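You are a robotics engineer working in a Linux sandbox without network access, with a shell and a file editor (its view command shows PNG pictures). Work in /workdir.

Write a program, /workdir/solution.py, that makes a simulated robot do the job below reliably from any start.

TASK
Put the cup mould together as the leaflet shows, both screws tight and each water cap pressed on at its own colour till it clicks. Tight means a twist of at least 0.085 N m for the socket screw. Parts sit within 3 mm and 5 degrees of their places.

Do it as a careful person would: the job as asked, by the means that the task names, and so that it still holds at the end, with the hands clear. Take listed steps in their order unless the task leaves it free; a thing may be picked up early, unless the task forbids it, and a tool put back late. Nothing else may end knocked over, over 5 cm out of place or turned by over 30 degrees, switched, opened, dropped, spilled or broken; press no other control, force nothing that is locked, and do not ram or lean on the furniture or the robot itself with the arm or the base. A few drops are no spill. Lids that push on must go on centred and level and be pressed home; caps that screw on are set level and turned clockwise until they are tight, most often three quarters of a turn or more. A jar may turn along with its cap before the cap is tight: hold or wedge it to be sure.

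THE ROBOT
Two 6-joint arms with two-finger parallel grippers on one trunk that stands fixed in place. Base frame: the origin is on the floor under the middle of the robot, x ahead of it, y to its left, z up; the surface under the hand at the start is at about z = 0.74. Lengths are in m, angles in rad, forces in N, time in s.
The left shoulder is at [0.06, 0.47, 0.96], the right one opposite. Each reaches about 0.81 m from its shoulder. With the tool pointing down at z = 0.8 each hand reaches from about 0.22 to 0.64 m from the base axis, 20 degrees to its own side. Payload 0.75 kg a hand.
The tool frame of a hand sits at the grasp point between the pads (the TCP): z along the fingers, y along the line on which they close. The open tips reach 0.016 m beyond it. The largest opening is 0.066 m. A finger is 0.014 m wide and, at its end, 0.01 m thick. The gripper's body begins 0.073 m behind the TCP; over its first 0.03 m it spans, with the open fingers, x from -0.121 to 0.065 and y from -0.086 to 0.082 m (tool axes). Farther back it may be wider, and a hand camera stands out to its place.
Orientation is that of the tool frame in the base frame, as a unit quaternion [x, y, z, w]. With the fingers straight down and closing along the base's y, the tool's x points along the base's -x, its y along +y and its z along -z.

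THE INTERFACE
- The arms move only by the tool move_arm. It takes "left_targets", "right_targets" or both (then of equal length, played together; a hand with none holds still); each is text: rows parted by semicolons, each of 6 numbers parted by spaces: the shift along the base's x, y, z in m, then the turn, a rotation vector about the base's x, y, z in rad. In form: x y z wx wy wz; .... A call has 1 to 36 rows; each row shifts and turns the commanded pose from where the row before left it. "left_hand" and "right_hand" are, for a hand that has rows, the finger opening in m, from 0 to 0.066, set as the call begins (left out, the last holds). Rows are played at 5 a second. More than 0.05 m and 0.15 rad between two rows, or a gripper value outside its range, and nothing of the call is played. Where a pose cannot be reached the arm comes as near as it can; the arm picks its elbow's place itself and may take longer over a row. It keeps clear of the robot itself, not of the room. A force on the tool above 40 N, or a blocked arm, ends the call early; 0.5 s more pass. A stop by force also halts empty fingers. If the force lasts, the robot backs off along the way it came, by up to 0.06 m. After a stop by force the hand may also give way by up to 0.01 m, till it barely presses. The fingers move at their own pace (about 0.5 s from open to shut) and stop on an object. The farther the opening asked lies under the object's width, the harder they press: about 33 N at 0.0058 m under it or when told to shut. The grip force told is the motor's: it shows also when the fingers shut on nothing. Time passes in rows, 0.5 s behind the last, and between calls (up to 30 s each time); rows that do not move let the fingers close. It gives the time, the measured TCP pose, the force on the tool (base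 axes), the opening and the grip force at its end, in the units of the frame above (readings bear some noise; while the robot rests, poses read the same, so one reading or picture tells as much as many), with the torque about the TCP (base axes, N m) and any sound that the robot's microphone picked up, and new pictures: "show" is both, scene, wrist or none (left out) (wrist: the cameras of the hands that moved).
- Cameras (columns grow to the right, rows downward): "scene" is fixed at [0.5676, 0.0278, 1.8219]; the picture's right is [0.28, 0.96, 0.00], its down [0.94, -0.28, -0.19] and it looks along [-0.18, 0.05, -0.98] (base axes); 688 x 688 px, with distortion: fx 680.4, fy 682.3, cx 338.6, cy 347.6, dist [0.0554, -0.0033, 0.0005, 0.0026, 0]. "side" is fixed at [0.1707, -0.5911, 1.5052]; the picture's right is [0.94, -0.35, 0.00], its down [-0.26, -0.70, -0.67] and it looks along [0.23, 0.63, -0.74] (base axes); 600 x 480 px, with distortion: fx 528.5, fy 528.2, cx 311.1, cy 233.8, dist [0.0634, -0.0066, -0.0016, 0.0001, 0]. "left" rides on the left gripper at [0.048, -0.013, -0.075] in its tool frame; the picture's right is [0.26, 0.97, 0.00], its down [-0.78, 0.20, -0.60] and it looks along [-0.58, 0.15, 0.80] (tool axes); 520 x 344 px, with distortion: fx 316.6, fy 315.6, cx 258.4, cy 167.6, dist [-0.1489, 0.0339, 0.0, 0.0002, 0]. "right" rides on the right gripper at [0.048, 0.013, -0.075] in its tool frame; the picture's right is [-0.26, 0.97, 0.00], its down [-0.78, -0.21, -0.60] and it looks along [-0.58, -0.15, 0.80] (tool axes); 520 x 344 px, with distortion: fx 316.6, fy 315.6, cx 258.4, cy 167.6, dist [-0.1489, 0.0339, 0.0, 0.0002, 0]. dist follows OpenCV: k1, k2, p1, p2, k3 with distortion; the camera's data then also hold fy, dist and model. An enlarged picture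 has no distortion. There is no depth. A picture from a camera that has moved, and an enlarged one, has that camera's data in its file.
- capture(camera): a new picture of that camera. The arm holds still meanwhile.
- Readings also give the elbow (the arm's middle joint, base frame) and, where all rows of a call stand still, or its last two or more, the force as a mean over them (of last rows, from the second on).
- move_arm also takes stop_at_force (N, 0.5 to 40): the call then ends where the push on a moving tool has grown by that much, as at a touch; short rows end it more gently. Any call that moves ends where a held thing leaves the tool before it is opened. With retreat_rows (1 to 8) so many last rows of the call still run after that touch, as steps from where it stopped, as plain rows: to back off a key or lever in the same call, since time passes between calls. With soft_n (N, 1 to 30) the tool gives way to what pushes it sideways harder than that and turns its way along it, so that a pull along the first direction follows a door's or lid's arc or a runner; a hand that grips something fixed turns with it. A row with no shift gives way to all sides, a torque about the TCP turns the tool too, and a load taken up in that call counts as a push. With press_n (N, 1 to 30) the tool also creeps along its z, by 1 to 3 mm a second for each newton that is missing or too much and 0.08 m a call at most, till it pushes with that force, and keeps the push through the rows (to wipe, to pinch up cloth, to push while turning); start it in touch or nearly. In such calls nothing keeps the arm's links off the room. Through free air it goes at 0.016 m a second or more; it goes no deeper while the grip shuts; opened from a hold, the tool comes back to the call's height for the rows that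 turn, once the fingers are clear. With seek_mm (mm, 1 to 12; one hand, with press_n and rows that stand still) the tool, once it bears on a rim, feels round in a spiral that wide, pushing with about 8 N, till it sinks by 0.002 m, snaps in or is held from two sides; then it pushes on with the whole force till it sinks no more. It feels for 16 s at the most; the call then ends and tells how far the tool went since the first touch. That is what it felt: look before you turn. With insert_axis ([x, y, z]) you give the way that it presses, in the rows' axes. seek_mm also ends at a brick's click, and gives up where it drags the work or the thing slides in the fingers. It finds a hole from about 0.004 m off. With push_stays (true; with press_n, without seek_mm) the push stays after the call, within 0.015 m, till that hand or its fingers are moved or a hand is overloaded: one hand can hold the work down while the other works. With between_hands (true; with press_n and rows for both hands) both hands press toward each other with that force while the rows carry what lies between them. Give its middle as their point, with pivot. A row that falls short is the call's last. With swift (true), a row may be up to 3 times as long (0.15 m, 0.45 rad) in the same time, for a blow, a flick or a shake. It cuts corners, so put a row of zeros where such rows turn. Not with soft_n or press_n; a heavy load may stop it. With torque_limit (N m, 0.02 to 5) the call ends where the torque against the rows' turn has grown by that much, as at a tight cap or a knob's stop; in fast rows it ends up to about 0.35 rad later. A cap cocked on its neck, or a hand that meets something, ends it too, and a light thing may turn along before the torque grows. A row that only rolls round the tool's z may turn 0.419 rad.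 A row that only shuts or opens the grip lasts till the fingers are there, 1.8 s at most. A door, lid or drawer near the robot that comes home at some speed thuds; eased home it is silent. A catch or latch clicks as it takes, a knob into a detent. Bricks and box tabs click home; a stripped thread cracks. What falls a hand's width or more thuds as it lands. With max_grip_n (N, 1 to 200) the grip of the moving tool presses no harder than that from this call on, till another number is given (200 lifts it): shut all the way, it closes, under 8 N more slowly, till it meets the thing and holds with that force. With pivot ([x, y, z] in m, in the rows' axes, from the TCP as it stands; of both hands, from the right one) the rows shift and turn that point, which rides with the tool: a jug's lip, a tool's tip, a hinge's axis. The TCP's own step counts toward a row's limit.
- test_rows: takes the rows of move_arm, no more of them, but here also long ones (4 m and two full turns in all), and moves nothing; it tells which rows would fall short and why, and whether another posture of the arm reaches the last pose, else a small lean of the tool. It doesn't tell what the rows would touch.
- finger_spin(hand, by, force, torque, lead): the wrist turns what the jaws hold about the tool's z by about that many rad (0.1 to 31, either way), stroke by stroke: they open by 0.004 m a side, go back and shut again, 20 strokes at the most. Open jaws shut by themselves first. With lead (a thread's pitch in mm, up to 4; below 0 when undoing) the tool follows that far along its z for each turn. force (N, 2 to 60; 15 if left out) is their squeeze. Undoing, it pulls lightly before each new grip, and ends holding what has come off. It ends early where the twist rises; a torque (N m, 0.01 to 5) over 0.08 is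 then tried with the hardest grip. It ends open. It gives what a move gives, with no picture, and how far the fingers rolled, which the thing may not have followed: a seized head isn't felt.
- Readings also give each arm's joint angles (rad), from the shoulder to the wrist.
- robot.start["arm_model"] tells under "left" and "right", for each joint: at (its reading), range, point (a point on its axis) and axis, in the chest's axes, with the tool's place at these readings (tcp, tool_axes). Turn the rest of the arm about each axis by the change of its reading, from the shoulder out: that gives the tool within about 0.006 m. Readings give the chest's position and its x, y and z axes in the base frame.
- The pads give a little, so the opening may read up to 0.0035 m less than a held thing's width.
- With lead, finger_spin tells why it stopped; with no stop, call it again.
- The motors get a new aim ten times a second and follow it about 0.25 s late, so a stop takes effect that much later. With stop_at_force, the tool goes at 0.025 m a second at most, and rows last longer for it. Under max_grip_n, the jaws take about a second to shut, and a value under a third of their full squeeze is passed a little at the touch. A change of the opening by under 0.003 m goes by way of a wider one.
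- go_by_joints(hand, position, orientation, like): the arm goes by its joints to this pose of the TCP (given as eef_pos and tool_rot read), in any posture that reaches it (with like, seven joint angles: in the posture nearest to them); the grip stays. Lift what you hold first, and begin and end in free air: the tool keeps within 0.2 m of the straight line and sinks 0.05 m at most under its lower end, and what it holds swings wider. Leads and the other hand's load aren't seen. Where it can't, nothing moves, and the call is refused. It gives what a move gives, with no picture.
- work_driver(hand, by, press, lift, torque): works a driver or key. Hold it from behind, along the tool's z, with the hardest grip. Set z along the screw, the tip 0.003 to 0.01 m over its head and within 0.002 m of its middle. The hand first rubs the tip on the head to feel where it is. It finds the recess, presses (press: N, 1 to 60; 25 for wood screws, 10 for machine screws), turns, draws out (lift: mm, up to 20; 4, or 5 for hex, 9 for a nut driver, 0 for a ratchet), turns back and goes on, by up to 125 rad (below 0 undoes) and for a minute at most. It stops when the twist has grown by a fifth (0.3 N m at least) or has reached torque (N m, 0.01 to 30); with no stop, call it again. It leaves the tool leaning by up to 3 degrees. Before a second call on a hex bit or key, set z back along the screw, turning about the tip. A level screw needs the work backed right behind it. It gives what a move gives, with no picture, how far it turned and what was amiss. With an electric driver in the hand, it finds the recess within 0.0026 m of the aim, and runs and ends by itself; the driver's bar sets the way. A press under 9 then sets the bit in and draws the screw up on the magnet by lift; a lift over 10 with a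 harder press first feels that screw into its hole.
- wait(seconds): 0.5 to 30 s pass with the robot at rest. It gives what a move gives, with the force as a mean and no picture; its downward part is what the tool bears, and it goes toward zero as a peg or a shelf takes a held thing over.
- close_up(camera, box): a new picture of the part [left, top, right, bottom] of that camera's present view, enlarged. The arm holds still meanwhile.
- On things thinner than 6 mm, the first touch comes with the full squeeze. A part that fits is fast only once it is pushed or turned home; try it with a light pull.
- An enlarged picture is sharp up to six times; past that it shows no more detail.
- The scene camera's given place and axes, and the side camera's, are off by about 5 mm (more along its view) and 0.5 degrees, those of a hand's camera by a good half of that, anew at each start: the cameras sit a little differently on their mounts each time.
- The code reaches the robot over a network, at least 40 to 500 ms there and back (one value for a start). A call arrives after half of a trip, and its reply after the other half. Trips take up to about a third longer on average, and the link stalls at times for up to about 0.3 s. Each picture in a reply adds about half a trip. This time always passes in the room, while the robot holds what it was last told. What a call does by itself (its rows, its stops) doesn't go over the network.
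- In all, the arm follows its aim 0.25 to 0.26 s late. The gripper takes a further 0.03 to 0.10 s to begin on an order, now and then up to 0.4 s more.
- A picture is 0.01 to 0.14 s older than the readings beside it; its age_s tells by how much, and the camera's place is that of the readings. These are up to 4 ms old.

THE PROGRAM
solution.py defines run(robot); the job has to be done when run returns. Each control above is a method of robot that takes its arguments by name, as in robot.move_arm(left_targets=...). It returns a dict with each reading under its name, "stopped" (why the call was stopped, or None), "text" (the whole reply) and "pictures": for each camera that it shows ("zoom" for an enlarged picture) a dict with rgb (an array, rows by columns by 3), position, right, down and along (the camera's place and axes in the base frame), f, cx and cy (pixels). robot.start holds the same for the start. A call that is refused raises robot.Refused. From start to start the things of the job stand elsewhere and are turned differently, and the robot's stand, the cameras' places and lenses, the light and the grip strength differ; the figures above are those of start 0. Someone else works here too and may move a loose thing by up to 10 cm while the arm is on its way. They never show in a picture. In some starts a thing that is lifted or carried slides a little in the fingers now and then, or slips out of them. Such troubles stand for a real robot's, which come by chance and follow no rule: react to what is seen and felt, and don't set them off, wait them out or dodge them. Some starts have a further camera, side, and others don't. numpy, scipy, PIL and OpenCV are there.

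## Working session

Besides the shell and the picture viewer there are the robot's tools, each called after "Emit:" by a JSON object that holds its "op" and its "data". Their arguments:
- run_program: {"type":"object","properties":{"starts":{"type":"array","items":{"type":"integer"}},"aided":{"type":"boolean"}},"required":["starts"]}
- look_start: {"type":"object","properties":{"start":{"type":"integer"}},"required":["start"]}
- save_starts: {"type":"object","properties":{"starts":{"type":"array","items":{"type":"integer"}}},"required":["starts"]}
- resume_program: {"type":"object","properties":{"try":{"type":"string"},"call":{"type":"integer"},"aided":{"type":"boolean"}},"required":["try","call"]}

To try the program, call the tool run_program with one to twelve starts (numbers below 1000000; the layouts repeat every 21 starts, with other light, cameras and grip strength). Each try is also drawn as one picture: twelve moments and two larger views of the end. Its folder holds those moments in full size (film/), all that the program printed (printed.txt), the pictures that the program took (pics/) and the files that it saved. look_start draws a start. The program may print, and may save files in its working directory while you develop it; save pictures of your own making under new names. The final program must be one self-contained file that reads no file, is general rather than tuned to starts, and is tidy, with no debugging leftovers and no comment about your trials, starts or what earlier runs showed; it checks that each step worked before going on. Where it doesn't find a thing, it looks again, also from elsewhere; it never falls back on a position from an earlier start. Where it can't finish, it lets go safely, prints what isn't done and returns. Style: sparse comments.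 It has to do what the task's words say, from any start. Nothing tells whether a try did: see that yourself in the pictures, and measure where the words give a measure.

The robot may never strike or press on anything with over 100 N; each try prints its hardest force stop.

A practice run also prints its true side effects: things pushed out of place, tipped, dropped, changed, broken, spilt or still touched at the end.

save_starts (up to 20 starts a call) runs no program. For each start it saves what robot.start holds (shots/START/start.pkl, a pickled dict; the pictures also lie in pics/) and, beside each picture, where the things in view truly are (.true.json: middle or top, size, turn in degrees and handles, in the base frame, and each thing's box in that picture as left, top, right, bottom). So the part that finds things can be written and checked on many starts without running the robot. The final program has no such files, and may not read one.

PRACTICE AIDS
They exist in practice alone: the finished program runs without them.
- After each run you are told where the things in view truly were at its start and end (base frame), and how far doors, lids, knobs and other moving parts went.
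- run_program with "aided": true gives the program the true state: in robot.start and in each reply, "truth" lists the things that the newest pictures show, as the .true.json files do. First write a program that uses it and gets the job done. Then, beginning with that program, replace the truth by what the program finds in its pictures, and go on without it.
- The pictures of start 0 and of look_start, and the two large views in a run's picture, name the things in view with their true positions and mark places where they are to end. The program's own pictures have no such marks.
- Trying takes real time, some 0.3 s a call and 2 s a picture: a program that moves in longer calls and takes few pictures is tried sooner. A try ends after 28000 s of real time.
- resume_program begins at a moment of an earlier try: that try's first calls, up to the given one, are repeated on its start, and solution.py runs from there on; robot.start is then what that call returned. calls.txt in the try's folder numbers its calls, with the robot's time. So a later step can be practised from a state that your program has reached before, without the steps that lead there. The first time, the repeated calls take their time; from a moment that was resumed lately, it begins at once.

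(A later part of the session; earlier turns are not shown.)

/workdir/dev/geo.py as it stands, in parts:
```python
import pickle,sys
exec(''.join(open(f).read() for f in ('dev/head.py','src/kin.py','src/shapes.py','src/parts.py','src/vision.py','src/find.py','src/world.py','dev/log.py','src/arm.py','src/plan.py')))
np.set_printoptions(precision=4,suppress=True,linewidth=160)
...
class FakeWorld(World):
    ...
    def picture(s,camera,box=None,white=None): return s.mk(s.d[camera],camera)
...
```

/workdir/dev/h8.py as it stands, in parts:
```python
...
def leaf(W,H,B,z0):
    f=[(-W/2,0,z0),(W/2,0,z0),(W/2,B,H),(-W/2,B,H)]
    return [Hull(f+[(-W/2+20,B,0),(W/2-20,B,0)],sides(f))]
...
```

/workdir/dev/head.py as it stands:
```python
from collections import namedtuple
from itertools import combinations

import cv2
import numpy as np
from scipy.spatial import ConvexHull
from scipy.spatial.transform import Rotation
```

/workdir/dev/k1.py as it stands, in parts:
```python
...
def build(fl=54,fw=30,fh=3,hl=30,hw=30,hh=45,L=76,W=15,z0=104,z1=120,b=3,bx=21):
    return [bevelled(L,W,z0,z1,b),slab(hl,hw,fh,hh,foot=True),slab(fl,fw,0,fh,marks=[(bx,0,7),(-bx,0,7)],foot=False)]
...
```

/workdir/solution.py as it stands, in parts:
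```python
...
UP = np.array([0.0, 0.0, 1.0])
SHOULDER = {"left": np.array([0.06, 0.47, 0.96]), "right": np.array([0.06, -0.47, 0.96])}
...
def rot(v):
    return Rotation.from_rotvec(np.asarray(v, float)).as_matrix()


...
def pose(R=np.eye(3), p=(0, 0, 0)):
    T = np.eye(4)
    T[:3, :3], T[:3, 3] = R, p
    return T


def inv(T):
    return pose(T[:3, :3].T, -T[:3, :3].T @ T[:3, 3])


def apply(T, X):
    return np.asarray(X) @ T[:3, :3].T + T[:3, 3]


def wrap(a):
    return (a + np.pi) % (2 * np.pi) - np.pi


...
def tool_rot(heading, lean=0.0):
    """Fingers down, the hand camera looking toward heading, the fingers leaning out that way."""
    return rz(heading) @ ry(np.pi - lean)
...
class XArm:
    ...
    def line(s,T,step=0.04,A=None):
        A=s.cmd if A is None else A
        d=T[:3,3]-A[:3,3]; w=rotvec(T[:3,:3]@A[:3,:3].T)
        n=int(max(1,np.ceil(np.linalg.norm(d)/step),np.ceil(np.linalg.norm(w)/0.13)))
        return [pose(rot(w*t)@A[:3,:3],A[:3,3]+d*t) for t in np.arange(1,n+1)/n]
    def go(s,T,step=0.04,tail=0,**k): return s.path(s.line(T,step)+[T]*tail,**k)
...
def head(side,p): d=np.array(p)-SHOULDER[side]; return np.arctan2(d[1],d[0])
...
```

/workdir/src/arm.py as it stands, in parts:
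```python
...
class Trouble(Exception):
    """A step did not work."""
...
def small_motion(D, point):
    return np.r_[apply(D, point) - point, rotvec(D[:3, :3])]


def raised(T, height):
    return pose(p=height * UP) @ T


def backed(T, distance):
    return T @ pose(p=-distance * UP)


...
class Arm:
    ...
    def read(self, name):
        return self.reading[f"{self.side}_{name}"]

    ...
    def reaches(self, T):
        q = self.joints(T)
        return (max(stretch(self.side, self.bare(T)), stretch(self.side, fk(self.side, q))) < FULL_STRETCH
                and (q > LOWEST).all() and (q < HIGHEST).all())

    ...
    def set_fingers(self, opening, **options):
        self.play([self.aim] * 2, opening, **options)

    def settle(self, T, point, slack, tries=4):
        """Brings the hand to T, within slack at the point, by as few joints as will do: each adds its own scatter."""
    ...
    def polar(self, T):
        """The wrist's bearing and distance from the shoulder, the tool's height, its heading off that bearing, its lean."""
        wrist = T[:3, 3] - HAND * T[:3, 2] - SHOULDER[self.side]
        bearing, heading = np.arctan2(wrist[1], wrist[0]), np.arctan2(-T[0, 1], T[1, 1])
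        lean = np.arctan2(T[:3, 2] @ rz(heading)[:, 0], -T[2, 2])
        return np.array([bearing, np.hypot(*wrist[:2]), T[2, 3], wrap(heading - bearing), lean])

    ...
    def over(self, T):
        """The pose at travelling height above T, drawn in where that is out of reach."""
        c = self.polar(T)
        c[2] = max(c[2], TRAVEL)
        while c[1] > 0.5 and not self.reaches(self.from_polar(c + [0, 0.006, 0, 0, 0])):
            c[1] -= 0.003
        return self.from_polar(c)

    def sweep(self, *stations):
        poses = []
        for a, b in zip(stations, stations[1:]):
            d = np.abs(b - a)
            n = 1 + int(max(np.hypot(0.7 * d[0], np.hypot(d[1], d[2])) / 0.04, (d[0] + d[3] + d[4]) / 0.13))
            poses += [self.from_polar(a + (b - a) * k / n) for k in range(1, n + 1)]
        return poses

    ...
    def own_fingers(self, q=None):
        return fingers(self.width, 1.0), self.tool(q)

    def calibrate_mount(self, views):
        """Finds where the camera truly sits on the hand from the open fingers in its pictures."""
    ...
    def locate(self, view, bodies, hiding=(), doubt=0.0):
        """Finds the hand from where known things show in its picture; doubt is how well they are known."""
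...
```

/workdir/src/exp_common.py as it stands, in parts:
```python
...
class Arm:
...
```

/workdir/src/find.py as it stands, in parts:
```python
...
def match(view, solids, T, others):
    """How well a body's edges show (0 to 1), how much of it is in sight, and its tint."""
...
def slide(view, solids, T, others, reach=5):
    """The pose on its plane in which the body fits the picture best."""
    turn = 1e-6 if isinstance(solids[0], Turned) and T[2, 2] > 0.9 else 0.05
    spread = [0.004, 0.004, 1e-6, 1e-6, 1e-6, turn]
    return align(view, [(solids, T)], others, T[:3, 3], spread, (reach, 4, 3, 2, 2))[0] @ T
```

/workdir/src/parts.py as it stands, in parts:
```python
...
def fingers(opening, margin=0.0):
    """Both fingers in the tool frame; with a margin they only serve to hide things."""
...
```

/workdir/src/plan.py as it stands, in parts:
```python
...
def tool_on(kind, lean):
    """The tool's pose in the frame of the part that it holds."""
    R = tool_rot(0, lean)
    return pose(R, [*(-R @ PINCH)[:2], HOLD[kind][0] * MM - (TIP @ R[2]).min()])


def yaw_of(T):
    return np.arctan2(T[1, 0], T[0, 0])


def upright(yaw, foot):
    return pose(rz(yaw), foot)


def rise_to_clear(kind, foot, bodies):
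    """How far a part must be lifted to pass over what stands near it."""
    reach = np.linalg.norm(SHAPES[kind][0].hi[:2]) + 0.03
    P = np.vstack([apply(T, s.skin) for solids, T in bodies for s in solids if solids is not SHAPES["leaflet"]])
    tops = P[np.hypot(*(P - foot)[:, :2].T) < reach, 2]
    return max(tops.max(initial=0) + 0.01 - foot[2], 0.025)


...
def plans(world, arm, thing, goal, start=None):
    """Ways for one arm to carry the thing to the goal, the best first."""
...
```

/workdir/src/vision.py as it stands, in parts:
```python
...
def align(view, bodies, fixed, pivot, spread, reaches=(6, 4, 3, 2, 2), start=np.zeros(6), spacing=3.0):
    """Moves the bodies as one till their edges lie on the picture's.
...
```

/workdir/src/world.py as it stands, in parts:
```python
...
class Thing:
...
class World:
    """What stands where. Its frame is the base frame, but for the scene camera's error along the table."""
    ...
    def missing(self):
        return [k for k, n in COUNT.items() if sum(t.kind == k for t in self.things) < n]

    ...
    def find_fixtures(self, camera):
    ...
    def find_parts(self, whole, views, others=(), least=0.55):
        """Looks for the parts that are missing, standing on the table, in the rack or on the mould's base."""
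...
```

View /workdir/my/z.png

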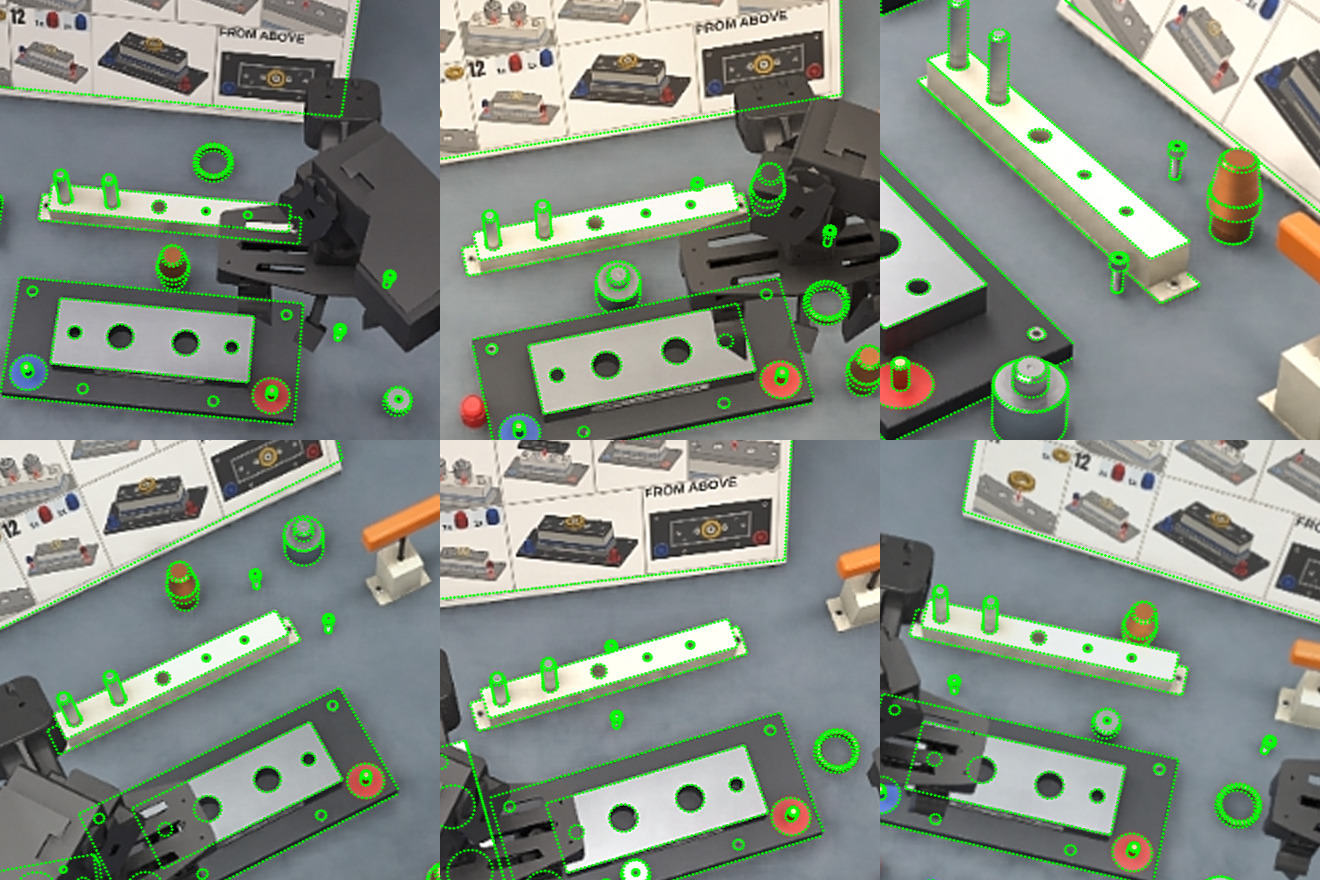

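```bash
cd /workdir
cat > src/job.py <<'EOF'


# In the leaflet's order: the part, its places (mm, the mould's axes), the height of its foot there,
# and the heights at which it meets a rim on the way down.
STEPS = [("core", [(30, 0), (-30, 0)], 12, [32]),
         ("ring", [(30, 0), (-30, 0)], 32, [42]),
         ("pillar", [(72, 0), (-72, 0)], 12, [32]),
         ("stripper", [(0, 0)], 32, [82, 42]),
         ("cavity", [(0, 0)], 42, [82]),
         ("insert", [(30, 0), (-30, 0)], 42, [70]),
         ("runner", [(0, 0)], 70, [82]),
         ("screw", [(57, 17), (-57, -17)], 70, [84]),
         ("bush", [(0, 0)], 70.5, [84]),
         ("collar", [(0, 0)], 84, [96]),
         ("red cap", [(112, -36)], 12, [28]),
         ("blue cap", [(-112, -36)], 12, [28])]
COARSE = np.array([0.002, 0.002, 0.001, 0.03, 0.03, 0.03])
FINE = np.array([0.0005, 0.0005, 0.0015, 0.012, 0.012, 0.05])


class Job:
    def __init__(self, robot):
        self.robot = robot
        self.world = World(robot)
        self.arms = [Arm(robot, side) for side in ("left", "right")]
        self.out = list(self.arms)

    def route(self, arm, T):
        """A way up, across at travelling height and down to T that is within reach and clear of things."""
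        here = arm.tool()
        a, b = arm.polar(arm.over(here)), arm.polar(arm.over(T))
        P = HAND_BODY if arm.load is None else np.vstack([HAND_BODY, apply(arm.grip, arm.load.solids[0].skin)])
        P = np.vstack([P, TIP])
        choices = [[]] + [[np.r_[c[0], r, c[2:]] for c in (a, b)] for r in (0.5, 0.43, 0.36)]
        choices += [[np.r_[c[0], 0.4, c[2:4], 0] for c in (a, b)]]
        for via in choices:
            across = arm.sweep(a, *via, b)
            swept = np.array([apply(U, P) for U in across])
            if all(map(arm.reaches, across)) and gap(swept, self.world.bodies(arm.load)).min() > 0.012:
                return arm.sweep(arm.polar(here), a) + across + arm.sweep(b, arm.polar(T))[:-1] + [T]
        raise Trouble(f"no way for the {arm.side} arm")

    def travel(self, arm, T, opening=None):
        for other in self.out[:]:
            if other is not arm:
                self.park(other)
        self.out = [arm]
        arm.go(self.route(arm, T), opening)

    def park(self, arm):
        s = np.sign(SHOULDER[arm.side][1])
        arm.go(self.route(arm, pose(tool_rot(0.9 * s), (0.22, 0.68 * s, 0.98))))
        self.out.remove(arm)

    def lookout(self, arm, point, turn, lean):
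        """A pose at travelling height from which the hand's camera looks at the point, or as near as it gets."""
        bearing = np.arctan2(*(point - SHOULDER[arm.side])[1::-1])
        R = tool_rot(bearing + turn, lean)
        eye, along = R @ arm.mount[:3, 3], R @ rot((0, 0.1, 0)) @ arm.mount[:3, 2]
        return arm.over(pose(R, point - eye - along * (point[2] - TRAVEL - eye[2]) / along[2]))

    def calibrate(self, arm):
        world, views = self.world, []
        centre = world.one("base").middle
        own = min((t.middle for t in world.things if t.loose), key=lambda p: abs(p[1] - 0.8 * SHOULDER[arm.side][1]))
        for point, turn, lean in ((own, 0, 0), (centre, 0, 0.05), (centre, 0.7, 0.15), (centre, -0.7, 0.15), (centre, 0, 0.4)):
            T = self.lookout(arm, point, turn, lean)
            if arm.reaches(T):
                self.travel(arm, T, OPEN)
                views.append(arm.view())
        arm.calibrate_mount(views)
        bodies = world.bodies(world.one("leaflet"))
        shares = [arm.locate(view, bodies, doubt=0.0003) for view in views[1:] + views[:1]]
        if sum(share > 0.55 for share in shares) < 2:
            raise Trouble(f"the {arm.side} hand's camera does not find the mould")

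    def look_at(self, arm, thing):
        """Sets a standing part's place right from the hand's picture."""
        world, view = self.world, arm.view()
        others = world.bodies(thing, world.one("leaflet"))
        arm.locate(view, [*others, thing.body], doubt=0.001)
        others.append(arm.own_fingers())
        T = slide(view, thing.solids, thing.T, others, 9)
        score = match(view, thing.solids, T, others)[0]
        log("   seen", thing.kind, round(score, 2), ((T - thing.T)[:3, 3] * 1e3).round(1))  #D
        if score < 0.45:
            raise Trouble(f"the {thing.kind} is not where it was")
        thing.T = T

    def take(self, thing, plan):
        arm, kind, hold = plan.arm, thing.kind, tool_on(thing.kind, plan.lean)
        self.travel(arm, backed(upright(plan.take.yaw, thing.T[:3, 3]) @ hold, LOOK_BACK), plan.take.opening)
        planned = yaw_of(thing.T)
        self.look_at(arm, thing)
        turned = wrap(yaw_of(thing.T) - planned) if kind in PLATES else 0
        part = upright(plan.take.yaw + turned, thing.T[:3, 3])
        tool = part @ hold
        arm.line(backed(tool, 0.02))
        arm.line(backed(tool, 0.003), 0.006)
        n = arm.settle(tool, apply(tool, PINCH), COARSE)
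        log("   at grasp", n, (small_motion(arm.tool() @ inv(tool), apply(tool, PINCH)) * 1e3).round(1))  #D
        arm.set_fingers(0)
        log("   gripped", arm.width, arm.read("gripper_force"), (small_motion(arm.tool() @ inv(tool), apply(tool, PINCH)) * 1e3).round(1))  #D
        if not -0.0045 < arm.width - HOLD[kind][1] * MM < 0.002:
            raise Trouble(f"the fingers missed the {kind}")
        grip = inv(arm.tool()) @ part
        grip = pose(inv(hold)[:3, :3], grip[:3, 3] * (1, 0, 1))
        arm.load, arm.grip, arm.first_grip = thing, grip, grip
        rise = rise_to_clear(kind, part[:3, 3], self.world.bodies(thing))
        arm.line(raised(arm.tool(), rise), 0.01)
        log("   lifted", arm.width, arm.read("contact_force"))  #D
        self.check_grip(arm, arm.view())

    def check_grip(self, arm, view):
        """Measures how the part sits in the fingers."""
        thing, tool = arm.load, arm.tool()
        R = tool[:3, :3]
        up = (tool @ arm.first_grip)[:3, 2]
        ahead, across = np.cross(R[:, 1], up), R[:, 1]
        shifts = [0.0012 * ahead, 0.0004 * across, 0.0005 * up]
        turns = [0.012 * ahead, 0.04 * across, (0.02 if thing.kind in PLATES else 1e-6) * up]
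        spread = np.array([np.r_[s, 0, 0, 0] for s in shifts] + [np.r_[0, 0, 0, t] for t in turns]).T
        D, share, C = align(view, [(thing.solids, tool @ arm.first_grip)], [arm.own_fingers()], apply(tool, PINCH), spread,
                            (10, 8, 6, 4, 3, 2, 2), spacing=2.0)
        arm.grip = inv(tool) @ D @ tool @ arm.first_grip
        x = small_motion(D, (tool @ arm.first_grip)[:3, 3]); A = np.array([ahead, across, up])  #D
        log("   in hand", round(share, 2), (A @ x[:3] * 1e3).round(2), np.degrees(A @ x[3:]).round(2))  #D
        thing.T = tool @ arm.grip
        return share

    def mould(self):
        return [t.body for t in self.world.things if t.placed or t.kind in ("base", "rack")]

    def sight(self, arm):
        view = arm.view()
        self.check_grip(arm, view)
        loose = [t.body for t in self.world.things if t.loose and not t.placed]
        return arm.locate(view, self.mould(), loose)

    def held(self, arm):
        return arm.tool() @ arm.grip

    def off(self, arm, goal):
        x = small_motion(inv(goal) @ self.held(arm), np.zeros(3))
        return np.r_[x[:3] * 1e3, np.degrees(x[3:])].round(2)

    def put(self, plan, goal, rims):
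        arm, thing = plan.arm, plan.arm.load
        goal = upright(plan.put.yaw, goal[:3, 3])
        slack = FINE * (1, 1, 1, 1, 1, 0.12) * 1.5 if thing.kind in PLATES else FINE

        def at(height):
            return raised(goal, height) @ inv(arm.grip)

        rise = rise_to_clear(thing.kind, goal[:3, 3], self.world.bodies(thing))
        self.travel(arm, at(rise))
        self.sight(arm)
        for rim in rims:
            arm.line(at(rim + 0.004), 0.008)
            for _ in range(4):
                self.sight(arm)
                log("   hover", self.off(arm, goal))  #D
                if arm.settle(at(rim + 0.003), goal[:3, 3] + rim * UP, slack, 2) == 0:
                    break
            log("   ready", self.off(arm, goal))  #D
            for attempt in range(4):
                arm.line(at(rim - 0.005), 0.002, free=False)
                log("   pushed", self.off(arm, goal), arm.read("contact_force"), arm.reading["text"][-60:] if "lick" in arm.reading["text"] else "")  #D
                if self.held(arm)[2, 3] < goal[2, 3] + rim - 0.003:
                    break
                self.sight(arm)
                log("   stuck at", self.off(arm, goal))  #D
                arm.line(at(rim + 0.002), 0.003)
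                arm.settle(at(rim + 0.002), goal[:3, 3] + rim * UP, slack, 3)
                log("   ready", self.off(arm, goal))  #D
            else:
                raise Trouble(f"the {thing.kind} does not go in")
            end = -0.003 if rim == rims[-1] else rims[-1] + 0.006
            for _ in range(8):
                height = self.held(arm)[2, 3] - goal[2, 3]
                arm.line(at(max(height - 0.012, end)), 0.003, free=False)
                log("   down", self.off(arm, goal), arm.read("contact_force"), arm.reading["text"][-60:] if "lick" in arm.reading["text"] else "")  #D
                if self.held(arm)[2, 3] - goal[2, 3] < end + 0.0038:
                    break
        arm.set_fingers(plan.put.opening)
        thing.T, thing.placed, arm.load = goal, True, None
        arm.line(backed(arm.tool(), 0.04), 0.01)
        view = arm.view()
        arm.locate(view, [b for b in self.mould() if b[1] is not thing.T], [thing.body])
        others = [*self.world.bodies(thing), arm.own_fingers()]
        D, share, C = align(view, [thing.body], others, goal[:3, 3], [0.0005, 0.0005, 0.004, 0.01, 0.01, 0.005], (12, 8, 6, 4, 3, 2, 2))
        log("   placed", round(share, 2), (small_motion(D, goal[:3, 3]) * 1e3).round(1))  #D

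    def step(self, kind, places, foot, rims):
        world = self.world
        base = world.one("base").T
        goals = [base @ pose(p=np.r_[place, foot] * MM) for place in places]
        while True:
            goals = [G for G in goals if not any(t.placed and t.kind == kind and np.linalg.norm((t.T - G)[:2, 3]) < 0.01 for t in world.things)]
            if not goals:
                return
            checkpoint(self)  #D
            options = [(plan, thing, G) for thing in world.things if thing.kind == kind and not thing.placed
                       for G in goals for arm in self.arms for plan in plans(world, arm, thing, G)[:1]]
            if not options:
                raise Trouble(f"no way to reach the {kind}")
            plan, thing, goal = min(options, key=lambda o: o[0].cost)
            log(kind, plan.arm.side, np.degrees(plan.lean).round(), plan.take, plan.put, thing.T[:3, 3], goal[:3, 3])  #D
            self.take(thing, plan)
            self.put(plan, goal, [(rim - foot) * MM for rim in rims])

    def prepare(self):
        for arm in self.arms:
            self.park(arm)
        self.world.find_parts(*self.world.find_fixtures("scene"))
        log("missing", self.world.missing())  #D
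        for arm in self.arms:
            self.calibrate(arm)
EOF
cat > dev/log.py <<'EOF'


import pickle, time, base64, zlib, traceback
np.set_printoptions(precision=4, suppress=True, linewidth=200)
LOG = []
CALLS = [0, 0.0, time.time()]
def log(*a):
    print(f"[{CALLS[0]} {CALLS[1]:.0f}s {time.time() - CALLS[2]:.0f}r]", *a, flush=True)
class Counted:
    def __init__(s, robot):
        s.robot, s.start, s.Refused = robot, robot.start, robot.Refused
    def __getattr__(s, name):
        def f(**k):
            CALLS[0] += 1
            r = getattr(s.robot, name)(**k)
            CALLS[1] = r.get("t", CALLS[1])
            return r
        return f
def checkpoint(job):
    def arm(a):
        d = {k: v for k, v in a.__dict__.items() if k not in ("robot", "load")}
        d["reading"] = {k: v for k, v in a.reading.items() if k not in ("pictures", "arm_model")}
        d["load"] = None if a.load is None else job.world.things.index(a.load)
        return d
    state = dict(calls=CALLS[0], arms=[arm(a) for a in job.arms], out=[a.side for a in job.out],
                 things=[{k: v for k, v in t.__dict__.items() if k != "solids"} for t in job.world.things],
                 world={k: v for k, v in job.world.__dict__.items() if k not in ("robot", "things")})
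    pickle.dump(state, open(f"state{CALLS[0]}.pkl", "wb"))
    log("checkpoint")
def restore(robot, blob):
    state = pickle.loads(zlib.decompress(base64.b64decode(blob)))
    job = Job.__new__(Job); job.robot = robot; job.world = World(robot); job.world.__dict__.update(state["world"]); job.arms = []
    for d in state["things"]:
        t = Thing(d["kind"], d["T"]); t.__dict__.update(d); job.world.things.append(t)
    for d in state["arms"]:
        a = Arm.__new__(Arm); a.__dict__.update(d); a.robot = robot; job.arms.append(a)
        a.load = None if d["load"] is None else job.world.things[d["load"]]
    job.out = [a for a in job.arms if a.side in state["out"]]
    CALLS[0] = state["calls"]
    return job
EOF
cat > dev/main.py <<'EOF'


def run(robot):
    robot = Counted(robot)
    try:
        if STATE:
            job = restore(robot, STATE)
        else:
            job = Job(robot)
            job.prepare()
        for step in STEPS[:7]:
            job.step(*step)
    except Exception:
        traceback.print_exc(file=__import__("sys").stdout)
    pickle.dump(LOG, open("log.pkl", "wb"))
EOF
cat > dev/build.py <<'EOF'
import sys,base64,zlib
# usage: build.py [main file] [state.pkl]
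main=sys.argv[1] if len(sys.argv)>1 else 'dev/main.py'
files=['dev/head.py']+[f'src/{n}.py' for n in('kin','shapes','parts','vision','find','world')]+['dev/log.py']+[f'src/{n}.py' for n in('arm','plan','job')]+[main]
s=''.join(open(f).read() for f in files)
s+='\nSTATE = '+(repr(base64.b64encode(zlib.compress(open(sys.argv[2],'rb').read())).decode()) if len(sys.argv)>2 else 'None')+'\n'
open('solution.py','w').write(s); compile(s,'solution.py','exec')
EOF
python3 dev/build.py
```

```text
(no output)
```

Emit:
{"op": "run_program", "data": {"starts": [3], "aided": true}}

```text
start 3: the program ran to its end; ended at 276 s after 121 calls; force stops 0; side effects: none; picture: runs/010_start3/film.png
truly, at the start (base frame, m): blue stripper plate middle [0.336, 0.367, 0.745], turned -65.0 degrees; thick cavity plate middle [0.575, 0.197, 0.754], turned 167.0 degrees; black runner plate middle [0.523, 0.352, 0.747], turned 48.0 degrees; guide pillar middle [0.597, 0.08, 0.779], turned -90.0 degrees; copper core middle [0.306, -0.347, 0.767], turned -80.0 degrees; brass stripper ring middle [0.505, -0.186, 0.745], turned -132.0 degrees; steel cavity insert middle [0.361, -0.214, 0.76], turned 115.0 degrees; guide pillar middle [0.597, 0.035, 0.779], turned -90.0 degrees; copper core middle [0.324, -0.276, 0.767], turned -4.0 degrees; brass stripper ring middle [0.642, -0.221, 0.745], turned 104.0 degrees; steel cavity insert middle [0.408, -0.356, 0.76], turned -63.0 degrees; sprue bush middle [0.417, -0.226, 0.753], turned 24.0 degrees; wide locating ring middle [0.35, -0.039, 0.746], turned -118.0 degrees; socket screw middle [0.553, -0.001, 0.752], turned -144.0 degrees; socket screw middle [0.549, -0.11, 0.752], turned -122.0 degrees; blue water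 cap middle [0.311, 0.147, 0.753], turned -133.0 degrees
truly, at the end (base frame, m): blue stripper plate middle [0.336, 0.367, 0.745], turned -65.0 degrees; thick cavity plate middle [0.575, 0.197, 0.754], turned 167.0 degrees; black runner plate middle [0.523, 0.352, 0.747], turned 48.0 degrees; guide pillar middle [0.597, 0.08, 0.779], turned -90.0 degrees; copper core middle [0.46, 0.011, 0.779], turned -101.0 degrees; brass stripper ring middle [0.461, -0.049, 0.777], turned -148.0 degrees; steel cavity insert middle [0.361, -0.214, 0.76], turned 115.0 degrees; guide pillar middle [0.597, 0.035, 0.779], turned -90.0 degrees; copper core middle [0.46, -0.049, 0.779], turned -9.0 degrees; brass stripper ring middle [0.642, -0.221, 0.745], turned 104.0 degrees; steel cavity insert middle [0.408, -0.356, 0.76], turned -63.0 degrees; sprue bush middle [0.417, -0.226, 0.753], turned 24.0 degrees; wide locating ring middle [0.35, -0.039, 0.746], turned -118.0 degrees; socket screw middle [0.553, -0.001, 0.752], turned -144.0 degrees; socket screw middle [0.549, -0.11, 0.752], turned -122.0 degrees; blue water cap middle [0.311, 0.147, 0.753], turned -133.0 degrees
08] [-4.8, -6.5, -0.8] 
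[88 211s 187r]    down [ 1.07 -0.31  0.07 -0.47 -0.03  0.5 ] [-8.2, -8.3, 3.8] 
[91 215s 189r]    locate 265 0.96 [ 0.3  0.1 -0.1  1.6 -0.6 -1.6] 2.8
[91 215s 189r]    placed 0.9 [ 0.5  0.3 -0.2 -3.5  1.4  0. ]
[91 215s 189r] checkpoint
[91 215s 209r] ring right 8.0 Stance(cost=np.float64(2.215656336400905), yaw=np.float64(1.0807612602770118), opening=0.052) Stance(cost=np.float64(1.9276582842597672), yaw=np.float64(0.8004588938194408), opening=0.052) [ 0.5081 -0.1909  0.74  ] [ 0.4634 -0.0543  0.772 ]
[93 239s 220r]    locate 774 0.82 [ 0.2  0.  -0.3 -1.7  1.6 -0.9] 3.6
[93 239s 220r]    seen ring 0.82 [-0.   0.2 -0. ]
[98 246s 224r]    at grasp 3 [-0.1  0.4  0.3  6.9 -6.7 -6.6]
[99 248s 225r]    gripped 0.0357 33.1 [  0.5   0.7   0.8   3.1 -11.1  -2.6]
[100 249s 226r]    lifted 0.0357 [1.3, 0.0, -4.3]
[101 249s 227r]    in hand 0.95 [ 0.04 -0.14 -0.51] [0.3 0.4 0. ]
[103 254s 231r]    in hand 0.88 [-0.01 -0.15 -0.45] [0.24 0.43 0.  ]
[103 254s 231r]    locate 351 0.94 [-0.2  0.1 -0.4 -0.7 -2.3  0.8] 2.9
[105 256s 234r]    in hand 0.69 [ 0.03 -0.13 -0.38] [0.34 0.19 0.  ]
[105 256s 234r]    locate 352 0.93 [ 0.3 -0.1  0.3  0.7 -1.8 -0.4] 2.0
[105 256s 234r]    hover [-1.35 -1.59 14.28 -0.54  0.03  0.11]
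[108 259s 237r]    in hand 0.62 [-0.03 -0.16 -0.31] [0.15 0.31 0.  ]
[108 259s 237r]    locate 343 0.96 [ 0.   0.5  0.3  0.3 -0.  -0.2] 1.7
[108 259s 237r]    hover [-1.51 -0.54 10.24 -0.19 -0.16 -0.02]
[111 262s 240r]    in hand 0.6 [ 0.06 -0.15 -0.37] [ 0.16 -0.52  0.  ]
[111 262s 240r]    locate 353 0.95 [ 0.3 -0.   0.1 -1.3  2.9 -1.8] 1.6
[111 262s 240r]    hover [-1.67  0.04  9.33  0.09 -0.86 -0.16]
[114 265s 243r]    in hand 0.61 [ 0.14 -0.15 -0.29] [ 0.15 -0.96  0.  ]
[114 265s 244r]    locate 342 0.95 [-0.2 -0.4  0.  -2.4  2.9 -0.8] 1.9
[114 265s 244r]    hover [-1.62 -0.05 11.96  0.06 -0.44  0.12]
[116 268s 246r]    ready [ 0.25  0.18 12.93  0.13 -0.68  0.05]
[117 270s 247r]    pushed [-0.01 -0.68  4.96 -0.37 -0.23 -0.05] [-6.7, -6.8, 1.4] 
[118 272s 249r]    down [ 1.24  0.26  0.31 -0.12 -0.51  0.03] [-2.2, -1.7, 2.7] 
[121 276s 252r]    locate 467 0.88 [-0.5  0.2 -0.5  0.7 -5.   2.5] 2.6
[121 276s 252r]    placed 0.91 [ 0.8  0.7 -0.5 -0.5  1.2  0. ]
[121 276s 252r] checkpoint
Traceback (most recent call last):
  File "solution.py", line 1420, in run
    job.step(*step)
    ~~~~~~~~^^^^^^^
  File "solution.py", line 1396, in step
    raise Trouble(f"no way to reach the {kind}")
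<run_path>.Trouble: no way to reach the ring
```

```bash
cd /workdir && head -90 runs/010_start3/printed.txt | cut -c1-220; ls runs/010_start3 runs/010_start3/pics | grep -v json | tr '\n' ' '
```

```text
[13 15s 49r] missing []
[23 73s 77r]    locate 945 0.81 [  3.4  -2.6  -1.3 -18.8  35.9  38.9] 40.0
[23 73s 78r]    locate 881 0.85 [ 1.1  1.   1.5  2.9 -0.9  3.5] 3.3
[23 73s 78r]    locate 1078 0.8 [ 0.5 -0.8  0.3 -4.  -1.2  4.2] 2.8
[23 73s 78r]    locate 1005 0.76 [ 0.8  0.2  1.6 -2.3  0.3 -3.1] 3.0
[23 73s 78r]    locate 455 0.96 [1.9 1.4 0.9 4.3 0.1 1.9] 2.6
[35 112s 104r]    locate 1068 0.92 [ 2.9 -3.1 -3.   4.6 -6.   0.7] 40.0
[35 112s 104r]    locate 1071 0.93 [-0.   0.4  1.3  5.6 -1.1 -2.6] 3.6
[35 112s 105r]    locate 833 0.88 [ 0.2 -1.6 -0.6 -3.  -0.3  0.5] 2.6
[35 112s 105r]    locate 1113 0.86 [ 0.5  0.3  1.1 -0.  -1.2 -1.1] 2.7
[35 112s 105r]    locate 411 0.7 [ 1.5  0.2 -0.1 -1.1 -0.2 -0.9] 2.2
[35 112s 105r] checkpoint
[35 112s 118r] core right 8.0 Stance(cost=np.float64(0.29324403747066513), yaw=np.float64(0.8789191685683626), opening=0.044) Stance(cost=np.float64(1.9076956354596513), yaw=np.float64(0.8004588938194408), opening=0.044)
[37 135s 130r]    locate 881 0.87 [ 0.5 -0.6  0.2 -0.2 -3.8 -2.7] 4.0
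[37 135s 130r]    seen core 0.72 [-0.5  0.4 -0. ]
[40 141s 132r]    at grasp 1 [ 0.1 -0.8 -0.4 -2.5  2.3 -0.1]
[41 142s 133r]    gripped 0.0287 32.8 [ 0.1 -0.7 -0.3 -2.2  2.4  1. ]
[42 144s 134r]    lifted 0.0287 [0.6, 0.7, -6.8]
[43 144s 135r]    in hand 0.92 [ 0.16 -0.09 -0.35] [ 0.06 -0.11 -0.  ]
[45 148s 138r]    in hand 0.93 [ 0.07 -0.09 -0.3 ] [ 0.03 -0.01 -0.  ]
[45 148s 138r]    locate 230 0.96 [-0.1  0.2 -0.3 -0.4 -3.5 -1. ] 3.5
[47 150s 140r]    in hand 0.9 [ 0.02 -0.06 -0.29] [ 0.07  0.09 -0.  ]
[47 150s 140r]    locate 228 0.96 [ 0.1  0.1  0.1 -0.  -1.2  0.3] 1.6
[47 150s 140r]    hover [-1.83 -0.45 19.91  0.18  0.63  0.07]
[50 153s 142r]    in hand 0.88 [ 0.06 -0.08 -0.28] [ 0.05  0.03 -0.  ]
[50 153s 142r]    locate 238 0.96 [-0.4  0.   0.  -0.8  0.7  0.6] 1.6
[50 153s 142r]    hover [ 1.66  0.57 25.3   0.41  0.1  -0.44]
[53 156s 144r]    in hand 0.91 [ 0.06 -0.09 -0.28] [ 0.04  0.03 -0.  ]
[53 156s 145r]    locate 236 0.96 [ 0.3  0.4  0.8  1.4 -1.1 -1.1] 1.5
[53 156s 145r]    hover [ 0.91  0.07 23.35  0.21  0.11  0.17]
[55 158s 146r]    in hand 0.9 [-0.31  0.09 -0.36] [ 0.27  0.55 -0.  ]
[55 158s 146r]    locate 239 0.96 [-0.2 -0.4 -1.  -1.8  1.2  0.2] 1.4
[55 158s 146r]    hover [-1.22  0.1  21.93  0.39  0.92  0.46]
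[57 161s 148r]    ready [ 0.44 -0.51 22.12  0.28  0.52  0.11]
[58 163s 149r]    pushed [-0.09  0.14 15.78  0.19  0.12  0.14] [3.9, 4.7, -1.7] 
[59 164s 150r]    down [-1.17  0.32  0.58  0.14 -0.04  0.2 ] [1.9, 1.8, 1.4] 
[62 168s 152r]    locate 316 0.94 [ 0.2 -0.4 -0.3 -1.1 -0.6 -1.3] 2.6
[62 168s 152r]    placed 0.93 [ 0.3  0.1 -0.2 -2.   1.3 -0. ]
[62 168s 152r] checkpoint
[62 168s 156r] core right 22.0 Stance(cost=np.float64(0.9258904786148455), yaw=np.float64(1.4932808307005705), opening=0.044) Stance(cost=np.float64(2.148374693671292), yaw=np.float64(1.1292310664243015), opening=0.044) 
[64 178s 161r]    locate 974 0.82 [-0.1 -0.1  0.3  1.7  0.4 -2.6] 4.2
[64 178s 161r]    seen core 0.72 [-0.  -0.2 -0. ]
[67 183s 163r]    at grasp 1 [-0.1  1.4  0.1  6.2  5.7  5.7]
[68 184s 163r]    gripped 0.029 32.8 [0.7 1.6 0.1 3.9 4.3 5.1]
[69 186s 164r]    lifted 0.029 [-0.1, 0.9, -7.0]
[70 186s 165r]    in hand 0.94 [ 0.63 -0.29 -0.3 ] [-0.34  0.12  0.  ]
[72 192s 170r]    in hand 0.91 [ 0.56 -0.29 -0.34] [-0.33  0.19  0.  ]
[72 192s 170r]    locate 186 0.97 [-0.3  0.3 -0.1 -0.4 -1.5 -1.4] 3.1
[74 194s 172r]    in hand 0.94 [ 0.54 -0.3  -0.37] [-0.34  0.24  0.  ]
[74 194s 172r]    locate 188 0.99 [ 0.2 -0.7 -0.2  0.6 -0.8 -1.1] 2.1
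[74 194s 172r]    hover [-1.98 -2.27 25.24  0.06  0.33 -0.38]
[77 197s 175r]    in hand 0.91 [ 0.5  -0.32 -0.36] [-0.37  0.28  0.  ]
[77 197s 175r]    locate 191 0.97 [ 0.1  0.1 -0.1  1.4 -0.4 -1.5] 1.7
[77 197s 175r]    hover [-1.08 -0.88 21.45 -0.06 -0.28  0.69]
[80 200s 178r]    in hand 0.94 [ 0.54 -0.3  -0.35] [-0.34  0.22  0.  ]
[80 200s 179r]    locate 182 0.99 [ 0.4  0.4  0.6  0.5 -1.2 -0.3] 1.7
[80 200s 179r]    hover [ 1.22  0.01 25.01  0.14 -0.5   1.15]
[83 203s 181r]    in hand 0.94 [ 0.5  -0.3  -0.35] [-0.35  0.26  0.  ]
[83 203s 181r]    locate 190 0.97 [-0.8  0.5  0.5  0.2 -1.   1.9] 1.6
[83 203s 181r]    hover [-0.56  0.2  22.84  0.22 -0.17  1.13]
[85 206s 183r]    ready [-0.68 -0.21 22.08  0.24 -0.    0.9 ]
[86 208s 184r]    pushed [ 1.03 -0.41 15.96 -0.19 -0.27  0.06] [-0.5, -0.7, 1.6] 
[87 210s 186r]    down [ 0.1   0.75  2.11  0.18 -0.09 -0.08] [-4.8, -6.5, -0.8] 
[88 211s 187r]    down [ 1.07 -0.31  0.07 -0.47 -0.03  0.5 ] [-8.2, -8.3, 3.8] 
[91 215s 189r]    locate 265 0.96 [ 0.3  0.1 -0.1  1.6 -0.6 -1.6] 2.8
[91 215s 189r]    placed 0.9 [ 0.5  0.3 -0.2 -3.5  1.4  0. ]
[91 215s 189r] checkpoint
[91 215s 209r] ring right 8.0 Stance(cost=np.float64(2.215656336400905), yaw=np.float64(1.0807612602770118), opening=0.052) Stance(cost=np.float64(1.9276582842597672), yaw=np.float64(0.8004588938194408), opening=0.052) [
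[93 239s 220r]    locate 774 0.82 [ 0.2  0.  -0.3 -1.7  1.6 -0.9] 3.6
[93 239s 220r]    seen ring 0.82 [-0.   0.2 -0. ]
[98 246s 224r]    at grasp 3 [-0.1  0.4  0.3  6.9 -6.7 -6.6]
[99 248s 225r]    gripped 0.0357 33.1 [  0.5   0.7   0.8   3.1 -11.1  -2.6]
[100 249s 226r]    lifted 0.0357 [1.3, 0.0, -4.3]
[101 249s 227r]    in hand 0.95 [ 0.04 -0.14 -0.51] [0.3 0.4 0. ]
[103 254s 231r]    in hand 0.88 [-0.01 -0.15 -0.45] [0.24 0.43 0.  ]
[103 254s 231r]    locate 351 0.94 [-0.2  0.1 -0.4 -0.7 -2.3  0.8] 2.9
[105 256s 234r]    in hand 0.69 [ 0.03 -0.13 -0.38] [0.34 0.19 0.  ]
[105 256s 234r]    locate 352 0.93 [ 0.3 -0.1  0.3  0.7 -1.8 -0.4] 2.0
[105 256s 234r]    hover [-1.35 -1.59 14.28 -0.54  0.03  0.11]
[108 259s 237r]    in hand 0.62 [-0.03 -0.16 -0.31] [0.15 0.31 0.  ]
[108 259s 237r]    locate 343 0.96 [ 0.   0.5  0.3  0.3 -0.  -0.2] 1.7
[108 259s 237r]    hover [-1.51 -0.54 10.24 -0.19 -0.16 -0.02]
[111 262s 240r]    in hand 0.6 [ 0.06 -0.15 -0.37] [ 0.16 -0.52  0.  ]
[111 262s 240r]    locate 353 0.95 [ 0.3 -0.   0.1 -1.3  2.9 -1.8] 1.6
[111 262s 240r]    hover [-1.67  0.04  9.33  0.09 -0.86 -0.16]
[114 265s 243r]    in hand 0.61 [ 0.14 -0.15 -0.29] [ 0.15 -0.96  0.  ]
[114 265s 244r]    locate 342 0.95 [-0.2 -0.4  0.  -2.4  2.9 -0.8] 1.9
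[114 265s 244r]    hover [-1.62 -0.05 11.96  0.06 -0.44  0.12]
[116 268s 246r]    ready [ 0.25  0.18 12.93  0.13 -0.68  0.05]
[117 270s 247r]    pushed [-0.01 -0.68  4.96 -0.37 -0.23 -0.05] [-6.7, -6.8, 1.4] 
runs/010_start3: calls.txt film film.png log.pkl pics printed.txt solution.py state121.pkl state35.pkl state62.pkl state91.pkl  runs/010_start3/pics: 000_left.png 000_right.png 000_scene.png 000_side.png 005_scene.png 006_zoom.png 007_zoom.png 009_zoom.png 010_zoom.png 011_zoom.png 012_zoom.png 013_zoom.png 014_zoom.png 015_zoom.png 016_zoom.png 019_left.png 021_left.png 024_left.png 027_left.png 029_left.png 035_right.png 037_right.png 040_right.png 042_right.png 045_right.png 048_right.png 055_right.png 057_right.png 059_right.png 063_right.png 066_right.png 068_right.png 076_right.png 079_right.png 085_right.png 088_right.png 090_right.png 093_right.png 096_right.png 100_right.png 109_right.png 112_right.png 120_right.png 123_right.png 125_right.png 128_right.png 131_right.png 134_right.png 142_right.png 
```

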